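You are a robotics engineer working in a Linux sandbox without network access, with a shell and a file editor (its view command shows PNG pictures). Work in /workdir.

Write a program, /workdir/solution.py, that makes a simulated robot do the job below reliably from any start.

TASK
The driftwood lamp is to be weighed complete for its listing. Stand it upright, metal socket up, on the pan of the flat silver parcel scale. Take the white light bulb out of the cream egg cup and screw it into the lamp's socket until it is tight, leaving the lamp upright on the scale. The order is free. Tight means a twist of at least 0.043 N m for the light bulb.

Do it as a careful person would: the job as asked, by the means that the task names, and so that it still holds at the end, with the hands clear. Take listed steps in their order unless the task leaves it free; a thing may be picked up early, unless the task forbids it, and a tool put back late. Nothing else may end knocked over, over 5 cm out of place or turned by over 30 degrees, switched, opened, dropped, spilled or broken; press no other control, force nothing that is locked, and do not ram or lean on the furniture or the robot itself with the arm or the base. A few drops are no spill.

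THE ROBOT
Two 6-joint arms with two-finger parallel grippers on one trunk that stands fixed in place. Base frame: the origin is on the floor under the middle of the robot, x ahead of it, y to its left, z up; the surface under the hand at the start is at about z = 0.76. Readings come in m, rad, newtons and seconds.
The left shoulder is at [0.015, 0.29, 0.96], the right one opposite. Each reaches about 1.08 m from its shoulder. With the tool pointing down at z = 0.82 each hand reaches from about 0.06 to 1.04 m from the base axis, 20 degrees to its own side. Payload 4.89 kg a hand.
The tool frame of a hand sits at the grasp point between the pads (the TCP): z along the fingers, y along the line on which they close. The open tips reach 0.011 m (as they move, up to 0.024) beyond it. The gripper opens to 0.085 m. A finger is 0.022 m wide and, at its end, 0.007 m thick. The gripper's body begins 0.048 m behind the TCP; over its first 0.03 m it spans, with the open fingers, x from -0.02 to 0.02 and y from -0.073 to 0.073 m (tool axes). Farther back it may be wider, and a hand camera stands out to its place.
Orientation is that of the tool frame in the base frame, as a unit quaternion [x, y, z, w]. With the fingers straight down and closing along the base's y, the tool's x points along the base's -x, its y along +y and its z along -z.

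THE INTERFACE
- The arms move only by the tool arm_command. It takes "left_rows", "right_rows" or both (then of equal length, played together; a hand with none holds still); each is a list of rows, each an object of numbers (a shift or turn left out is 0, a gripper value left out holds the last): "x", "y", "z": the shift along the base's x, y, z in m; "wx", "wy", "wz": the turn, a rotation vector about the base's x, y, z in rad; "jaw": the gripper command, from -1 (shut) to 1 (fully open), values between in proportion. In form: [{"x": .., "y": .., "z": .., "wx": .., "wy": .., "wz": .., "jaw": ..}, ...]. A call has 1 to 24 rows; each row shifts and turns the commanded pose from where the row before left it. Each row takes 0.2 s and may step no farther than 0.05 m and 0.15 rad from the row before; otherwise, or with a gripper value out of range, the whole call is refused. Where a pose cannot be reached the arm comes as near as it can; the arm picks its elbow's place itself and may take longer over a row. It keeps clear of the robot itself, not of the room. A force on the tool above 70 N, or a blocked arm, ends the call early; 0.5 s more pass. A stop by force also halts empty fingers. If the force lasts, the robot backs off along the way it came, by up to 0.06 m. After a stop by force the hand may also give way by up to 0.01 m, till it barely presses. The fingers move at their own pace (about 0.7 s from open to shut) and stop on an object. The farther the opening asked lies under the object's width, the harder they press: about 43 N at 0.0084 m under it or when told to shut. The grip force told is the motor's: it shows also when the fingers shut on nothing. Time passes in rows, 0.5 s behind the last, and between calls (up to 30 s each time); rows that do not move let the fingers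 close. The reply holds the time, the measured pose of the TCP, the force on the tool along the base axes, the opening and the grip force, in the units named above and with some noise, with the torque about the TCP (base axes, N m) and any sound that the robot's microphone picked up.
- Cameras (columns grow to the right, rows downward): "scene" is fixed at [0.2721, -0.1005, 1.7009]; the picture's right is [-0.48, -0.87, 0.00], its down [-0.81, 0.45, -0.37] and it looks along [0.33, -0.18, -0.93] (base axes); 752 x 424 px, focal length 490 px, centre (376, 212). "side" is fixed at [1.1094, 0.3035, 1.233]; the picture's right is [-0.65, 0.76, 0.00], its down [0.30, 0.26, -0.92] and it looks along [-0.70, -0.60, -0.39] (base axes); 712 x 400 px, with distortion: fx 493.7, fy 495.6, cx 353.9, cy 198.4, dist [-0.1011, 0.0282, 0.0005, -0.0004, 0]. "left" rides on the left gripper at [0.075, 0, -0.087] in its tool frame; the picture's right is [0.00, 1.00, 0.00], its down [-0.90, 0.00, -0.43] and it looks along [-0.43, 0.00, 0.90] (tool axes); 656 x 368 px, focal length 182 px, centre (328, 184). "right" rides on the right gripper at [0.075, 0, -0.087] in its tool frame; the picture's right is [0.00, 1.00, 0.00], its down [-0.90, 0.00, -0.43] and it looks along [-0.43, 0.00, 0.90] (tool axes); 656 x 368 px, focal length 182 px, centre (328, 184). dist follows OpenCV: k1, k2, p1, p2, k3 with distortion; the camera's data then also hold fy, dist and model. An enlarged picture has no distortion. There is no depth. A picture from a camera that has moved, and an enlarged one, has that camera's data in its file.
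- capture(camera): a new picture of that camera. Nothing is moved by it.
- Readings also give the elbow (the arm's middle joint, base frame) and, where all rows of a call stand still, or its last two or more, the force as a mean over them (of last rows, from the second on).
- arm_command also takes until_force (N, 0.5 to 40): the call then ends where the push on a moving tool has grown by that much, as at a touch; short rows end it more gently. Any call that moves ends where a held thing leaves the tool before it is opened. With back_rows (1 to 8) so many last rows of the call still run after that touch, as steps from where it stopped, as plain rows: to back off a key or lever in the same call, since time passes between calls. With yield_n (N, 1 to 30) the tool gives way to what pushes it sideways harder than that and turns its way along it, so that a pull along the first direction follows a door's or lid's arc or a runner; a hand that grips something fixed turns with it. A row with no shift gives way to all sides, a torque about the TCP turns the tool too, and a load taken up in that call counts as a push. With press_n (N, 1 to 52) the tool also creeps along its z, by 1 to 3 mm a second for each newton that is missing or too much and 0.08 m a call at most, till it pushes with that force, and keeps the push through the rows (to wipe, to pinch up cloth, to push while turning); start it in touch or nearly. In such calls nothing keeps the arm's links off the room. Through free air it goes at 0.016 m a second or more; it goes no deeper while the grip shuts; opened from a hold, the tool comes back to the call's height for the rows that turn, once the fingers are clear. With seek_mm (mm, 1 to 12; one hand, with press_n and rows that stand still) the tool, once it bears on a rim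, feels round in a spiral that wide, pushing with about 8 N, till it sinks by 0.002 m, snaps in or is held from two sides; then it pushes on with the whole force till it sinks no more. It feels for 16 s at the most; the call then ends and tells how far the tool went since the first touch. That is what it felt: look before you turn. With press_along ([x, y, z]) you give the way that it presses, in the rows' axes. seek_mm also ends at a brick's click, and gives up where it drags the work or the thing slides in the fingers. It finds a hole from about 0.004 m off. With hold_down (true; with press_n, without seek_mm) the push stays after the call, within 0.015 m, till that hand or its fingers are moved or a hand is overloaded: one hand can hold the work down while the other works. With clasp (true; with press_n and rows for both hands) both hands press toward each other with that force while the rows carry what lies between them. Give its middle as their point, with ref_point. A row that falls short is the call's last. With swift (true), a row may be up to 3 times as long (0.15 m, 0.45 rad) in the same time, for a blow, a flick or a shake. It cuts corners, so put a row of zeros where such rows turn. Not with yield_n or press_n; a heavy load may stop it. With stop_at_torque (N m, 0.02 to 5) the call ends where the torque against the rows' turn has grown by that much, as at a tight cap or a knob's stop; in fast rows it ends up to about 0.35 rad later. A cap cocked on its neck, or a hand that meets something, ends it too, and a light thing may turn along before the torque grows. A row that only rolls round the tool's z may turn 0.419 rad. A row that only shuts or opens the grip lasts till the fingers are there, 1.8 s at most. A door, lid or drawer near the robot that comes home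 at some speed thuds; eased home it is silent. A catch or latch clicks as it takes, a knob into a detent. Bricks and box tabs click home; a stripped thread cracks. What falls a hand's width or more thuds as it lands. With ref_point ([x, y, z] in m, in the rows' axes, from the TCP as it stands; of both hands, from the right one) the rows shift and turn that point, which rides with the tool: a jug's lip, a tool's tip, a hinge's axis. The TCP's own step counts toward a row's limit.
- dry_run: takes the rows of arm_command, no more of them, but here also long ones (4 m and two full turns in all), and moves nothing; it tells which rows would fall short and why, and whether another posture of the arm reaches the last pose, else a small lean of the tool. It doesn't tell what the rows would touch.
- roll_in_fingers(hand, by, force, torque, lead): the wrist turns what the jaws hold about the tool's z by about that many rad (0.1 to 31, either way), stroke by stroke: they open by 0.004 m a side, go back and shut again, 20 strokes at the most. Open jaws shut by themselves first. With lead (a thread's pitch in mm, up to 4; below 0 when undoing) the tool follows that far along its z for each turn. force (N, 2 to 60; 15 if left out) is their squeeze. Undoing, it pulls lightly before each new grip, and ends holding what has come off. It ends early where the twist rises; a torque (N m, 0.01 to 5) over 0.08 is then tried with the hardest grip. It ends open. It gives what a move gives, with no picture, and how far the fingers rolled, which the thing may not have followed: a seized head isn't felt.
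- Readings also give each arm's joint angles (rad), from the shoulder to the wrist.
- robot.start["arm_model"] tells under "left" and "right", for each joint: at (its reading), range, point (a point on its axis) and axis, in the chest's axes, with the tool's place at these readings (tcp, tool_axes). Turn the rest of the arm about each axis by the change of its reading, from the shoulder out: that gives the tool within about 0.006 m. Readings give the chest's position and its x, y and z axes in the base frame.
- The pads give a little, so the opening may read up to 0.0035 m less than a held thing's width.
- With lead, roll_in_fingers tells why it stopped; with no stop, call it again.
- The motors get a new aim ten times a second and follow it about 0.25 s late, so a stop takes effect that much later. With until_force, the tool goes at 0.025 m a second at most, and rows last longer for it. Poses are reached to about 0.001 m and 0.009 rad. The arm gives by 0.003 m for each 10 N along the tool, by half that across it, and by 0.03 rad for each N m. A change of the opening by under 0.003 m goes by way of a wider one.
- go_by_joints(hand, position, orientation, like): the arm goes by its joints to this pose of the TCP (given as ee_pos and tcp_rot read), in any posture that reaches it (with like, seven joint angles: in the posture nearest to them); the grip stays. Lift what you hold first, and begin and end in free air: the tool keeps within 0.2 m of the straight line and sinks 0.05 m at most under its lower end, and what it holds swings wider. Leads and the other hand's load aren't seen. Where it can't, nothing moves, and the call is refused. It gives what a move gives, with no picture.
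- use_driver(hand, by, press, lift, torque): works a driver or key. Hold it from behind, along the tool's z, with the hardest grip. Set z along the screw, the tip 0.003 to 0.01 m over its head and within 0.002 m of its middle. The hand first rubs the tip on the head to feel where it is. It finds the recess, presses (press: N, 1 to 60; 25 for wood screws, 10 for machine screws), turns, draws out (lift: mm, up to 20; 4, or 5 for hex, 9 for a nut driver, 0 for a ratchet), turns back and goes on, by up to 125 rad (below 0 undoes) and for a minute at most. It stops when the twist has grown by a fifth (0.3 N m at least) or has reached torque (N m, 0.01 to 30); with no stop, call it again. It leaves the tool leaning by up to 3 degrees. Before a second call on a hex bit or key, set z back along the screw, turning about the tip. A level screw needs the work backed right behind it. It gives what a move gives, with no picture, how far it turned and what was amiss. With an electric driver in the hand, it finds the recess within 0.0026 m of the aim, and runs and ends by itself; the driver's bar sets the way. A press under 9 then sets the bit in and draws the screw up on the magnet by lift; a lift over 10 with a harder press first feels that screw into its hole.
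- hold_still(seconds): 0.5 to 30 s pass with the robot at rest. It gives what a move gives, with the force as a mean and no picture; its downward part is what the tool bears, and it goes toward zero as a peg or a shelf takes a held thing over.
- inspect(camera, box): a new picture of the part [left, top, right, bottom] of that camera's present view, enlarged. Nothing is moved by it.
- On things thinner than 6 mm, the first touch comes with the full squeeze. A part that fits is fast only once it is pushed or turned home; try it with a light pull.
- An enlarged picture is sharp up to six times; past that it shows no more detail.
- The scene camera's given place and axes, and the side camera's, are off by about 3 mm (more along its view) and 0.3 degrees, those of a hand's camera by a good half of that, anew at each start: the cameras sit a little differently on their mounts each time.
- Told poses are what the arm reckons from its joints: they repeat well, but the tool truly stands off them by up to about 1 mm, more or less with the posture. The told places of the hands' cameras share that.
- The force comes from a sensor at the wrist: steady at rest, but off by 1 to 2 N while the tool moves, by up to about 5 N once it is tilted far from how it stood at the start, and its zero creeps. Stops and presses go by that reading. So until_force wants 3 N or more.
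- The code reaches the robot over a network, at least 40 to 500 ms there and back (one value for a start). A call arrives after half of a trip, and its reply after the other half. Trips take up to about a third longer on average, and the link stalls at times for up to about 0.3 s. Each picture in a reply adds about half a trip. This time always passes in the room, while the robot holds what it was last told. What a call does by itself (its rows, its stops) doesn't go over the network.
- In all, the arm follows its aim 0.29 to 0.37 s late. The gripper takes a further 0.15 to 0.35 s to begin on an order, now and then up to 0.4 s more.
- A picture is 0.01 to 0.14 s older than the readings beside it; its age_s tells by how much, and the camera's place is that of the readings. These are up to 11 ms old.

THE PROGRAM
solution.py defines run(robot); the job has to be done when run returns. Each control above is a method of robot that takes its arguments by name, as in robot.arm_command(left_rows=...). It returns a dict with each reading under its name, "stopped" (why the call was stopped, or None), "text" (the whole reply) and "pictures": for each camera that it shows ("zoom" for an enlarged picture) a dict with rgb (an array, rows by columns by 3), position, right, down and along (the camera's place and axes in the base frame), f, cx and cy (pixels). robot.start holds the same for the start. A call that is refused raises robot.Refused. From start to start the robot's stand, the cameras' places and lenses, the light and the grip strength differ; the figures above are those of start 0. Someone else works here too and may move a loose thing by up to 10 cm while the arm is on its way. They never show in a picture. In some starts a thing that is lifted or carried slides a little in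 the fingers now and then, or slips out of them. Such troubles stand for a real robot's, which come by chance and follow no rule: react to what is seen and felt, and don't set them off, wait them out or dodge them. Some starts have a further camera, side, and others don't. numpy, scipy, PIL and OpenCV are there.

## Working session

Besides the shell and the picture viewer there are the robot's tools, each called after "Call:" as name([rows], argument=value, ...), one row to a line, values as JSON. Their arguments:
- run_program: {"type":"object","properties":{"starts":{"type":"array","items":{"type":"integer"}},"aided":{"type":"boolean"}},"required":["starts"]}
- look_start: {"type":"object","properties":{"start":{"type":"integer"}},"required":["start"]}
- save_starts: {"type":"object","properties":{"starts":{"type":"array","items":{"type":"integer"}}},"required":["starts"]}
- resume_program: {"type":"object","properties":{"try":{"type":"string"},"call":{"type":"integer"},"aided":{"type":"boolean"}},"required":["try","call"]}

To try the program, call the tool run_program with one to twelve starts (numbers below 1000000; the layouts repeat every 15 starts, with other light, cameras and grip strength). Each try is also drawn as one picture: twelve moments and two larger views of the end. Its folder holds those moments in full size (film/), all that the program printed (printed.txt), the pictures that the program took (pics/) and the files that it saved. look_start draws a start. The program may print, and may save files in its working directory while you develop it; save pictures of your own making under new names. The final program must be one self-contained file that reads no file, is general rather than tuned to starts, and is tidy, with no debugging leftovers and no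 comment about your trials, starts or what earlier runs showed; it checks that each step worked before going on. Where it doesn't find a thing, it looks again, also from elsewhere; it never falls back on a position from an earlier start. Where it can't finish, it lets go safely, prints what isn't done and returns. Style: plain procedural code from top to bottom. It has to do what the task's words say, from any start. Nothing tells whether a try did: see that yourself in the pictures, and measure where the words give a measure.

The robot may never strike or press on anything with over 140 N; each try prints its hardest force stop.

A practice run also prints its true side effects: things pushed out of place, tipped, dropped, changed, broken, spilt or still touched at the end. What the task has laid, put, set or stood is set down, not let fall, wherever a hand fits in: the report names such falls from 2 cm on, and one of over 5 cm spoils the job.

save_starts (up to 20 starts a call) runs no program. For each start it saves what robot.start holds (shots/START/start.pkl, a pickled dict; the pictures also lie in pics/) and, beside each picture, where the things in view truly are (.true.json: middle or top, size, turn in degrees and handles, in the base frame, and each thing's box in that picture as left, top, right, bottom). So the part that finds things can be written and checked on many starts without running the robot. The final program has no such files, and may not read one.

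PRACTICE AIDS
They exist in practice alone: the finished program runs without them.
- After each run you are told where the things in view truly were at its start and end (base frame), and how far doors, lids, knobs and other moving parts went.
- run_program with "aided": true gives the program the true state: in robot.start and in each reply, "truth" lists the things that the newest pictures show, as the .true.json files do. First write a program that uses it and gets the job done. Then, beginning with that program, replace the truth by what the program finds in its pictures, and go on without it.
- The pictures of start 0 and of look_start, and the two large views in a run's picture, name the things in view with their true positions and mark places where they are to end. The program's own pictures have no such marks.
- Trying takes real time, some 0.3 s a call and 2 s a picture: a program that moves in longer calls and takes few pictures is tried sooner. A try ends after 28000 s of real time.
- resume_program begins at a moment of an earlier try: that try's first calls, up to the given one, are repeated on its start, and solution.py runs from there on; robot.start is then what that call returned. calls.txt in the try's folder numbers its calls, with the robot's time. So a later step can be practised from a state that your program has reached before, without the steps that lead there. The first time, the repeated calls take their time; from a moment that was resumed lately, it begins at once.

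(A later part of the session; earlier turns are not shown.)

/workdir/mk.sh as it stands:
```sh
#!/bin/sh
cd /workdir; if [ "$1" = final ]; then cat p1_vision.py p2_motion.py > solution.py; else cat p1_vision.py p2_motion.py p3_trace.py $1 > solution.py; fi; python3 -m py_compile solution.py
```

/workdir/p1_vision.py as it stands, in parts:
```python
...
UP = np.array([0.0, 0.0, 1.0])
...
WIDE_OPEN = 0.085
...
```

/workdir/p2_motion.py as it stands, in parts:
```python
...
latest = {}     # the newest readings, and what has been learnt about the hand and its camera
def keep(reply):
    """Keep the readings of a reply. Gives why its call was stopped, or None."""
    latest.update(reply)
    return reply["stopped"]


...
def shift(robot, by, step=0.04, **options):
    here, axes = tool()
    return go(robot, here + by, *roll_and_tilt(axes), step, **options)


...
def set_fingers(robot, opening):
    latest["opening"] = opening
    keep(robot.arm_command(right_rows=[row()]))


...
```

```bash
cd /workdir && ls runs/010_start31 runs/010_start31/film; cat runs/010_start31/printed.txt; tail -32 runs/010_start31/log.txt | cut -c1-260; tail -30 runs/010_start31/calls.txt | cut -c1-200
```

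```text
runs/010_start31:
calls.txt
film
film.png
log.txt
pics
printed.txt
solution.py

runs/010_start31/film:
00_0s.png
01_12s.png
02_31s.png
03_48s.png
04_69s.png
05_87s.png
06_107s.png
07_129s.png
08_154s.png
09_182s.png
10_232s.png
11_266s.png
Done: the lamp stands on the scale with its bulb screwed tight.
 136.7  twist -> None @[0.5534, -0.5399, 0.9691] w0.0597 22.4 F[-0.1, 0.5, 5.3] T[0.18, -0.02, -0.01]
 142.4  twist -> None @[0.5517, -0.5396, 0.9674] w0.0597 22.4 F[-0.8, 1.0, 5.4] T[0.03, 0.0, 0.01]
 142.4  bulb_in_hand -> {centre=[ 0.553  -0.5393  0.968 ] axis=[ 0.005 -0.005  1.   ]} @[0.5517, -0.5396, 0.9674] w0.0597 22.4 F[-0.8, 1.0, 5.4] T[0.03, 0.0, 0.01]
 142.4 start_bulb -> [ 0.5525 -0.5401  0.9068]
 150.6 bulb_in_hand -> {centre=[ 0.5534 -0.5392  0.968 ] axis=[ 0.    -0.005  1.   ]} @[0.5517, -0.5405, 0.9659] w0.078 0.1 F[-0.5, -0.2, 0.4] T[0.01, -0.08, 0.0]
 155.5 grip_globe -> True @[0.5529, -0.5391, 0.968] w0.0597 22.8 F[-0.7, -0.3, 1.2] T[0.03, -0.11, -0.02]
 157.0 twist -> None @[0.5529, -0.5392, 0.968] w0.0597 22.7 F[-1.5, 0.0, 7.7] T[0.08, -0.07, -0.03]
 162.7 twist -> None @[0.554, -0.5393, 0.9662] w0.0597 22.5 F[-1.8, 0.6, 7.2] T[0.01, -0.03, 0.02]
 170.0 bulb_in_hand -> {centre=[ 0.5538 -0.5387  0.9662] axis=[0. 0. 1.]} @[0.5541, -0.539, 0.9636] w0.078 0.1 F[-0.7, -0.1, 0.4] T[0.01, -0.1, 0.0]
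 174.4 grip_globe -> True @[0.5542, -0.5392, 0.9666] w0.0597 22.0 F[-0.2, -0.1, 1.4] T[-0.04, -0.05, -0.01]
 176.0 twist -> None @[0.5542, -0.5391, 0.9666] w0.0597 22.6 F[-1.3, 0.4, 7.4] T[-0.02, -0.03, -0.01]
 181.7 twist -> None @[0.5531, -0.5391, 0.9647] w0.0597 22.8 F[1.1, -1.7, 4.6] T[0.03, -0.02, 0.01]
 188.9 bulb_in_hand -> {centre=[ 0.5536 -0.539   0.9645] axis=[0. 0. 1.]} @[0.5524, -0.5392, 0.9618] w0.078 0.1 F[-1.0, -0.3, 0.3] T[0.04, -0.16, 0.01]
 193.3 grip_globe -> True @[0.5533, -0.539, 0.9651] w0.0597 22.3 F[-0.6, -0.5, 0.8] T[0.02, -0.1, -0.02]
 194.8 twist -> None @[0.5533, -0.5391, 0.9651] w0.0597 22.5 F[-1.3, -0.3, 7.1] T[0.06, -0.05, -0.02]
 200.5 twist -> None @[0.5541, -0.5389, 0.9631] w0.0597 22.7 F[-0.5, -1.5, 6.6] T[-0.24, -0.08, 0.01]
 207.8 bulb_in_hand -> {centre=[ 0.5538 -0.5388  0.9625] axis=[0.    0.005 1.   ]} @[0.5541, -0.5388, 0.9605] w0.078 0.0 F[-0.4, 0.3, 0.5] T[-0.05, -0.06, 0.02]
 212.2 grip_globe -> True @[0.5532, -0.5388, 0.9631] w0.0597 22.4 F[-0.5, -0.1, 1.6] T[-0.04, -0.01, -0.01]
 213.7 twist -> None @[0.5532, -0.5388, 0.9631] w0.0597 22.6 F[-1.2, 0.2, 7.5] T[0.01, 0.01, -0.02]
 219.5 twist -> stopped in row 24 (right hand): the torque grew by the amount asked; the commanded pose is @[0.5547, -0.5386, 0.9612] w0.0597 22.0 F[-0.1, -0.3, 0.0] T[0.04, -0.12, -0.02]
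 226.8 bulb_in_hand -> {centre=[ 0.5541 -0.5383  0.9607] axis=[0. 0. 1.]} @[0.5548, -0.5386, 0.9613] w0.078 0.0 F[-0.5, -0.4, 0.5] T[0.05, -0.08, 0.0]
 234.7 mean_twist -> 0.0033
 238.8 grip_globe -> True @[0.5539, -0.5389, 0.9605] w0.0597 22.0 F[-0.1, 0.0, 1.6] T[0.03, -0.06, -0.01]
 240.3 twist -> None @[0.5541, -0.5387, 0.9604] w0.0597 22.3 F[-1.1, 0.9, 7.4] T[-0.01, -0.03, -0.02]
 241.7  twist -> None @[0.5542, -0.5385, 0.9604] w0.0597 22.3 F[-2.2, 0.5, 9.8] T[0.04, -0.09, 0.08]
 246.8  mean_twist -> 0.0350
 248.1  twist -> None @[0.5542, -0.5385, 0.9604] w0.0597 22.0 F[-1.3, 0.6, 10.1] T[0.04, 0.02, 0.09]
 253.2  mean_twist -> 0.0500
 254.7  twist -> None @[0.5541, -0.5387, 0.9604] w0.0597 22.4 F[0.9, 0.7, 11.9] T[0.16, 0.0, 0.16]
 259.6  mean_twist -> 0.0925
 259.6 tighten -> True
 263.3 globe_in -> [ 0.5546 -0.5385  0.9608]
111 227.0 s inspect
112 228.4 s hold_still
113 229.7 s hold_still
114 231.0 s hold_still
115 232.2 s hold_still
116 233.5 s hold_still
117 234.7 s hold_still
118 235.8 s arm_command
119 237.6 s arm_command
120 238.8 s hold_still
121 240.3 s arm_command
122 241.7 s arm_command
123 242.9 s hold_still
124 244.2 s hold_still
125 245.5 s hold_still
126 246.8 s hold_still
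127 248.1 s arm_command
128 249.4 s hold_still
129 250.7 s hold_still
130 252.0 s hold_still
131 253.2 s hold_still
132 254.7 s arm_command
133 255.9 s hold_still
134 257.1 s hold_still
135 258.4 s hold_still
136 259.6 s hold_still
137 261.4 s arm_command
138 263.3 s arm_command
139 263.6 s inspect
140 266.4 s arm_command
```

```bash
cd /workdir && cat > x1.py <<'EOF'

def run(robot):
    latest.update({"opening": 0.078, "strength": 25.3, "camera error": np.zeros(3)})
    keep(robot.hold_still(seconds=0.5))
    def tr(tag):
        for cam in ("right", "scene"):
            r = robot.capture(camera=cam)
            print(tag, cam, r["time_s"], [t for t in r.get("truth", []) if 'bulb' in str(t) or 'contact' in str(t) or 'lamp' in str(t)])
    tr("a")
    print(latest["right_ft_force"], latest["right_torque"], latest["right_width"])
    set_fingers(robot, WIDE_OPEN)
    tr("open")
    shift(robot, 0.09 * UP, 0.02)
    tr("up")
EOF
./mk.sh x1.py
```

```text
(no output)
```

Call:
resume_program(try="010_start31", call=136, aided=true)

```text
start 31: the program crashed; ended at 261 s after 2 calls; force stops 0; side effects: lamp/cap is still touched; picture: runs/011_start31/film.png
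truly, at the start (base frame, m): driftwood lamp middle [0.689, -0.044, 0.803], turned 178.0 degrees; parcel scale pan top [0.553, -0.55, 0.778], turned -90.0 degrees; parcel scale middle [0.535, -0.55, 0.769], turned -90.0 degrees; parcel scale tare button middle [0.449, -0.605, 0.779], slid to -0.0 (shut 0.0, open 0.002); lamp cord middle [0.698, -0.395, 0.764]; spray cleaner trigger middle [0.952, -0.635, 0.985], turned to -0.0 degrees (shut 0.0, open 20.0); lamp plug middle [0.835, -0.46, 0.769], turned 0.0 degrees; towel tassel middle [0.801, -0.003, 0.782]; woven basket middle [0.869, 0.077, 0.847], turned -90.0 degrees; spray cleaner middle [0.94, -0.6, 0.895], turned 110.0 degrees; towel tassel middle [0.813, -0.009, 0.778]; footed bowl middle [0.678, 0.412, 0.794], turned -90.0 degrees; plastic wrap middle [0.863, 0.229, 0.798]; towel tassel middle [0.831, -0.013, 0.78]; fringed towel middle [0.861, 0.075, 0.78], its own corners [[0.92, 0.136, 0.783], [0.922, 0.013, 0.776], [0.929, 0.014, 0.797], [0.925, 0.136, 0.793]], 26% lying open; towel tassel middle [0.846, -0.014, 0.782]
truly, at the end (base frame, m): driftwood lamp middle [0.555, -0.548, 0.843], turned 95.0 degrees; parcel scale pan top [0.553, -0.55, 0.778], turned -90.0 degrees; light bulb middle [0.554, -0.539, 0.938], turned 83.0 degrees; lamp switch middle [0.551, -0.539, 0.872], slid to 0.0 (shut 0.0, open 0.007); parcel scale middle [0.535, -0.55, 0.769], turned -90.0 degrees; parcel scale tare button middle [0.449, -0.605, 0.779], slid to -0.0 (shut 0.0, open 0.002); lamp cord middle [0.682, -0.439, 0.767]; coffee mug middle [0.569, 0.496, 0.819], turned -90.0 degrees; lamp plug middle [0.835, -0.46, 0.769], turned 0.0 degrees; china coaster middle [0.568, 0.506, 0.766], turned -90.0 degrees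; footed bowl middle [0.678, 0.412, 0.794], turned -90.0 degrees; spray cleaner middle [0.94, -0.6, 0.895], turned 110.0 degrees; spray cleaner trigger middle [0.952, -0.635, 0.985], turned to -0.0 degrees (shut 0.0, open 20.0); sponge middle [0.925, -0.47, 0.776]
truly, parts that move: parcel scale tare button slides from 0 (shut) to 2 (open) mm: -0 at the start, -0 to -0 on the way, -0 at the end; spray cleaner trigger turns from 0 (shut) to 20 (open) degrees: -0 at the start, -0 to -0 on the way, -0 at the end; lamp switch slides from 0 (shut) to 7 (open) mm: -0 at the start, -0 to -0 on the way, 0 at the end
Traceback (most recent call last):
  File "solution.py", line 900, in run
    tr("a")
    ~~^^^^^
  File "solution.py", line 899, in tr
    print(tag, cam, r["time_s"], [t for t in r.get("truth", []) if 'bulb' in str(t) or 'contact' in str(t) or 'lamp' in str(t)])
                    ~^^^^^^^^^^
KeyError: 'time_s'
```

```bash
cd /workdir && sed -i 's/r\["time_s"\], //' x1.py && ./mk.sh x1.py
```

```text
(no output)
```

Call:
resume_program(try="010_start31", call=136, aided=true)

```text
start 31: the program ran to its end; ended at 267 s after 9 calls; force stops 0; side effects: none; picture: runs/012_start31/film.png
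truly, at the start (base frame, m): driftwood lamp middle [0.689, -0.044, 0.803], turned 178.0 degrees; parcel scale pan top [0.553, -0.55, 0.778], turned -90.0 degrees; parcel scale middle [0.535, -0.55, 0.769], turned -90.0 degrees; parcel scale tare button middle [0.449, -0.605, 0.779], slid to -0.0 (shut 0.0, open 0.002); lamp cord middle [0.698, -0.395, 0.764]; spray cleaner trigger middle [0.952, -0.635, 0.985], turned to -0.0 degrees (shut 0.0, open 20.0); lamp plug middle [0.835, -0.46, 0.769], turned 0.0 degrees; towel tassel middle [0.801, -0.003, 0.782]; woven basket middle [0.869, 0.077, 0.847], turned -90.0 degrees; spray cleaner middle [0.94, -0.6, 0.895], turned 110.0 degrees; towel tassel middle [0.813, -0.009, 0.778]; footed bowl middle [0.678, 0.412, 0.794], turned -90.0 degrees; plastic wrap middle [0.863, 0.229, 0.798]; towel tassel middle [0.831, -0.013, 0.78]; fringed towel middle [0.861, 0.075, 0.78], its own corners [[0.92, 0.136, 0.783], [0.922, 0.013, 0.776], [0.929, 0.014, 0.797], [0.925, 0.136, 0.793]], 26% lying open; towel tassel middle [0.846, -0.014, 0.782]
truly, at the end (base frame, m): driftwood lamp middle [0.555, -0.548, 0.843], turned 95.0 degrees; light bulb middle [0.555, -0.539, 0.938], turned 83.0 degrees; lamp switch middle [0.551, -0.539, 0.872], slid to 0.0 (shut 0.0, open 0.007); parcel scale middle [0.535, -0.55, 0.769], turned -90.0 degrees; parcel scale tare button middle [0.449, -0.605, 0.779], slid to -0.0 (shut 0.0, open 0.002); coffee mug middle [0.569, 0.496, 0.819], turned -90.0 degrees; lamp cord middle [0.682, -0.439, 0.767]; china coaster middle [0.568, 0.506, 0.766], turned -90.0 degrees; footed bowl middle [0.678, 0.412, 0.794], turned -90.0 degrees; lamp plug middle [0.835, -0.46, 0.769], turned 0.0 degrees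; right long flap middle [0.585, 0.744, 0.931], turned to 104.0 degrees (shut 0.0, open 150.0); spray cleaner trigger middle [0.952, -0.635, 0.985], turned to -0.0 degrees (shut 0.0, open 20.0); spray cleaner middle [0.94, -0.6, 0.895], turned 110.0 degrees
truly, parts that move: parcel scale tare button slides from 0 (shut) to 2 (open) mm: -0 at the start, -0 to -0 on the way, -0 at the end; spray cleaner trigger turns from 0 (shut) to 20 (open) degrees: -0 at the start, -0 to -0 on the way, -0 at the end; lamp switch slides from 0 (shut) to 7 (open) mm: 0 at the start, 0 to 0 on the way, 0 at the end; right long flap turns from 0 (shut) to 150 (open) degrees: 104 at the start, 104 to 104 on the way, 104 at the end
foot_top_z': [0.76, 0.779]}]
open scene [{'name': 'driftwood lamp', 'centre': [0.555, -0.548, 0.843], 'size': [0.171, 0.086, 0.129], 'yaw': 95.0, 'tilt': 0, 'foot_top_z': [0.778, 0.907]}, {'name': 'light bulb', 'centre': [0.555, -0.539, 0.938], 'size': [0.06, 0.06, 0.106], 'yaw': 83.0, 'tilt': 0, 'foot_top_z': [0.884, 0.991]}, {'name': 'lamp switch', 'centre': [0.551, -0.539, 0.872], 'handles': [[0.526, -0.541, 0.872], [0.576, -0.537, 0.872]], 'moves': 'slides', 'axis': [1.0, 0.09, 0.0], 'now': 0.0, 'shut_open': [0.0, 0.007]}, {'name': 'lamp cord', 'centre': [0.682, -0.439, 0.767], 'corners': [[0.834, -0.555, 0.765], [0.737, -0.223, 0.763], [0.465, -0.371, 0.763], [0.714, -0.62, 0.763]], 'top_z': 0.806}, {'name': 'lamp plug', 'centre': [0.835, -0.46, 0.769], 'size': [0.028, 0.019, 0.052], 'yaw': 0.0, 'tilt': 90, 'foot_top_z': [0.76, 0.779]}]
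up right [{'name': 'driftwood lamp', 'centre': [0.555, -0.548, 0.843], 'size': [0.171, 0.086, 0.129], 'yaw': 95.0, 'tilt': 0, 'foot_top_z': [0.778, 0.907]}, {'name': 'light bulb', 'centre': [0.555, -0.539, 0.938], 'size': [0.06, 0.06, 0.106], 'yaw': 83.0, 'tilt': 0, 'foot_top_z': [0.884, 0.991]}, {'name': 'lamp switch', 'centre': [0.551, -0.539, 0.872], 'handles': [[0.526, -0.541, 0.872], [0.576, -0.537, 0.872]], 'moves': 'slides', 'axis': [1.0, 0.09, 0.0], 'now': 0.0, 'shut_open': [0.0, 0.007]}, {'name': 'lamp cord', 'centre': [0.682, -0.439, 0.767], 'corners': [[0.834, -0.555, 0.765], [0.737, -0.223, 0.763], [0.465, -0.371, 0.763], [0.714, -0.62, 0.763]], 'top_z': 0.806}, {'name': 'lamp plug', 'centre': [0.835, -0.46, 0.769], 'size': [0.028, 0.019, 0.052], 'yaw': 0.0, 'tilt': 90, 'foot_top_z': [0.76, 0.779]}]
up scene [{'name': 'driftwood lamp', 'centre': [0.555, -0.548, 0.843], 'size': [0.171, 0.086, 0.129], 'yaw': 95.0, 'tilt': 0, 'foot_top_z': [0.778, 0.907]}, {'name': 'light bulb', 'centre': [0.555, -0.539, 0.938], 'size': [0.06, 0.06, 0.106], 'yaw': 83.0, 'tilt': 0, 'foot_top_z': [0.884, 0.991]}, {'name': 'lamp switch', 'centre': [0.551, -0.539, 0.872], 'handles': [[0.526, -0.541, 0.872], [0.576, -0.537, 0.872]], 'moves': 'slides', 'axis': [1.0, 0.09, 0.0], 'now': 0.0, 'shut_open': [0.0, 0.007]}, {'name': 'lamp cord', 'centre': [0.682, -0.439, 0.767], 'corners': [[0.834, -0.555, 0.765], [0.737, -0.223, 0.763], [0.465, -0.371, 0.763], [0.714, -0.62, 0.763]], 'top_z': 0.806}, {'name': 'lamp plug', 'centre': [0.835, -0.46, 0.769], 'size': [0.028, 0.019, 0.052], 'yaw': 0.0, 'tilt': 90, 'foot_top_z': [0.76, 0.779]}]
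```

```bash
cd /workdir && cat > x2.py <<'EOF'

_run = run
class _R:
    def __init__(s, r): s.r = r; s.start = r.start; s.Refused = r.Refused
    def __getattr__(s, n):
        f = getattr(s.r, n)
        def g(**k):
            r = f(**k)
            t = [t for t in r.get("truth", []) if 'contact' in t['name']]
            if t: print('  TRUTH', latest.get('time_s'), n, t, file=_log, flush=True)
            return r
        return g
def run(robot): _run(_R(robot))
EOF
./mk.sh x2.py
```

```text
(no output)
```

Call:
run_program(starts=[31,35,34], aided=true)

```text
start 31: the program ran to its end; ended at 279 s after 150 calls; force stops 0; side effects: none; picture: runs/013_start31/film.png
truly, at the start (base frame, m): driftwood lamp middle [0.689, -0.044, 0.803], turned 178.0 degrees; parcel scale pan top [0.553, -0.55, 0.778], turned -90.0 degrees; parcel scale middle [0.535, -0.55, 0.769], turned -90.0 degrees; parcel scale tare button middle [0.449, -0.605, 0.779], slid to -0.0 (shut 0.0, open 0.002); lamp cord middle [0.698, -0.395, 0.764]; spray cleaner trigger middle [0.952, -0.635, 0.985], turned to -0.0 degrees (shut 0.0, open 20.0); lamp plug middle [0.835, -0.46, 0.769], turned 0.0 degrees; towel tassel middle [0.801, -0.003, 0.782]; woven basket middle [0.869, 0.077, 0.847], turned -90.0 degrees; spray cleaner middle [0.94, -0.6, 0.895], turned 110.0 degrees; towel tassel middle [0.813, -0.009, 0.778]; footed bowl middle [0.678, 0.412, 0.794], turned -90.0 degrees; plastic wrap middle [0.863, 0.229, 0.798]; towel tassel middle [0.831, -0.013, 0.78]; fringed towel middle [0.861, 0.075, 0.78], its own corners [[0.92, 0.136, 0.783], [0.922, 0.013, 0.776], [0.929, 0.014, 0.797], [0.925, 0.136, 0.793]], 26% lying open; towel tassel middle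 [0.846, -0.014, 0.782]
truly, at the end (base frame, m): driftwood lamp middle [0.553, -0.548, 0.843], turned 86.0 degrees; parcel scale pan top [0.553, -0.55, 0.778], turned -90.0 degrees; coffee mug middle [0.569, 0.496, 0.819], turned -90.0 degrees; light bulb middle [0.553, -0.54, 0.938], turned 74.0 degrees; china coaster middle [0.568, 0.506, 0.766], turned -90.0 degrees; footed bowl middle [0.678, 0.412, 0.794], turned -90.0 degrees; lamp switch middle [0.55, -0.539, 0.872], slid to 0.0 (shut 0.0, open 0.007)
truly, parts that move: parcel scale tare button slides from 0 (shut) to 2 (open) mm: -0 at the start, -0 to -0 on the way, -0 at the end; spray cleaner trigger turns from 0 (shut) to 20 (open) degrees: -0 at the start, -0 to -0 on the way, -0 at the end; lamp switch slides from 0 (shut) to 7 (open) mm: 0 at the start, 0 to 0 on the way, 0 at the end; centre contact slides from 0 (shut) to 2 (open) mm: -0 at the start, -0 to 1.2 on the way, 1.2 at the end
Done: the lamp stands on the scale with its bulb screwed tight.

start 35: the program ran to its end; ended at 241 s after 141 calls; force stops 0; side effects: none; picture: runs/013_start35/film.png
truly, at the start (base frame, m): driftwood lamp middle [0.639, -0.044, 0.803], turned 178.0 degrees; parcel scale pan top [0.503, -0.55, 0.778], turned -90.0 degrees; lamp switch middle [0.631, -0.014, 0.806], slid to 0.0 (shut 0.0, open 0.007); parcel scale middle [0.485, -0.55, 0.769], turned -90.0 degrees; parcel scale tare button middle [0.399, -0.605, 0.779], slid to -0.0 (shut 0.0, open 0.002); towel tassel middle [0.751, -0.003, 0.782]; lamp cord middle [0.648, -0.395, 0.764]; towel tassel middle [0.763, -0.009, 0.778]; woven basket middle [0.819, 0.077, 0.847], turned -90.0 degrees; towel tassel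 middle [0.781, -0.013, 0.78]; towel tassel middle [0.796, -0.014, 0.782]; towel tassel middle [0.815, -0.014, 0.782]; fringed towel middle [0.811, 0.075, 0.78], its own corners [[0.87, 0.136, 0.783], [0.872, 0.013, 0.776], [0.879, 0.014, 0.797], [0.875, 0.136, 0.793]], 26% lying open; lamp plug middle [0.785, -0.46, 0.769], turned 0.0 degrees; towel tassel middle [0.832, -0.014, 0.782]; round wooden tray middle [0.817, 0.07, 0.771], turned -90.0 degrees
truly, at the end (base frame, m): driftwood lamp middle [0.503, -0.554, 0.843], turned 92.0 degrees; parcel scale pan top [0.503, -0.55, 0.778], turned -90.0 degrees; coffee mug middle [0.519, 0.496, 0.819], turned -90.0 degrees; light bulb middle [0.503, -0.545, 0.938], turned 80.0 degrees; china coaster middle [0.518, 0.506, 0.766], turned -90.0 degrees; footed bowl middle [0.628, 0.412, 0.794], turned -90.0 degrees; lamp switch middle [0.499, -0.545, 0.872], slid to 0.0 (shut 0.0, open 0.007); smoked glass leaf dish middle [0.674, 0.528, 0.772], turned -90.0 degrees; lamp cord middle [0.633, -0.44, 0.767]
truly, parts that move: lamp switch slides from 0 (shut) to 7 (open) mm: 0 at the start, 0 to 0 on the way, 0 at the end; parcel scale tare button slides from 0 (shut) to 2 (open) mm: -0 at the start, -0 to -0 on the way, -0 at the end; spray cleaner trigger turns from 0 (shut) to 20 (open) degrees: -0 at the start, -0 to -0 on the way, -0 at the end; centre contact slides from 0 (shut) to 2 (open) mm: -0 at the start, -0 to 1.2 on the way, 1.1 at the end
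Done: the lamp stands on the scale with its bulb screwed tight.

start 34: the program ran to its end; ended at 312 s after 155 calls; force stops 0; side effects: none; picture: runs/013_start34/film.png
truly, at the start (base frame, m): driftwood lamp middle [0.689, -0.044, 0.803], turned 178.0 degrees; parcel scale pan top [0.553, -0.55, 0.778], turned -90.0 degrees; lamp switch middle [0.681, -0.014, 0.806], slid to 0.0 (shut 0.0, open 0.007); woven basket middle [0.869, 0.078, 0.847], turned -90.0 degrees; lamp cord middle [0.698, -0.395, 0.764]; plastic wrap middle [0.863, 0.229, 0.798]; towel tassel middle [0.801, -0.003, 0.782]; espresso cup middle [0.851, 0.229, 0.797], turned -90.0 degrees; parcel scale middle [0.535, -0.55, 0.769], turned -90.0 degrees; fringed towel middle [0.861, 0.075, 0.78], its own corners [[0.92, 0.136, 0.783], [0.922, 0.013, 0.776], [0.929, 0.014, 0.797], [0.925, 0.136, 0.793]], 26% lying open; towel tassel middle [0.813, -0.008, 0.778]; towel tassel middle [0.831, -0.013, 0.78]; round wooden tray middle [0.866, 0.07, 0.771], turned -90.0 degrees; square saucer middle [0.863, 0.228, 0.767], turned -88.0 degrees; towel tassel middle [0.846, -0.014, 0.782]; towel tassel middle [0.865, -0.014, 0.782]
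truly, at the end (base frame, m): driftwood lamp middle [0.554, -0.543, 0.843], turned 96.0 degrees; parcel scale pan top [0.553, -0.55, 0.778], turned -90.0 degrees; coffee mug middle [0.569, 0.496, 0.819], turned -90.0 degrees; light bulb middle [0.553, -0.534, 0.938], turned 82.0 degrees; china coaster middle [0.568, 0.506, 0.766], turned -90.0 degrees; footed bowl middle [0.677, 0.413, 0.794], turned -90.0 degrees; lamp switch middle [0.549, -0.535, 0.872], slid to 0.0 (shut 0.0, open 0.007)
truly, parts that move: lamp switch slides from 0 (shut) to 7 (open) mm: 0 at the start, 0 to 0 on the way, 0 at the end; parcel scale tare button slides from 0 (shut) to 2 (open) mm: -0 at the start, -0 to -0 on the way, -0 at the end; spray cleaner trigger turns from 0 (shut) to 20 (open) degrees: -0 at the start, -0 to -0 on the way, -0 at the end; centre contact slides from 0 (shut) to 2 (open) mm: -0 at the start, -0 to 1.2 on the way, 1.2 at the end
Done: the lamp stands on the scale with its bulb screwed tight.
```

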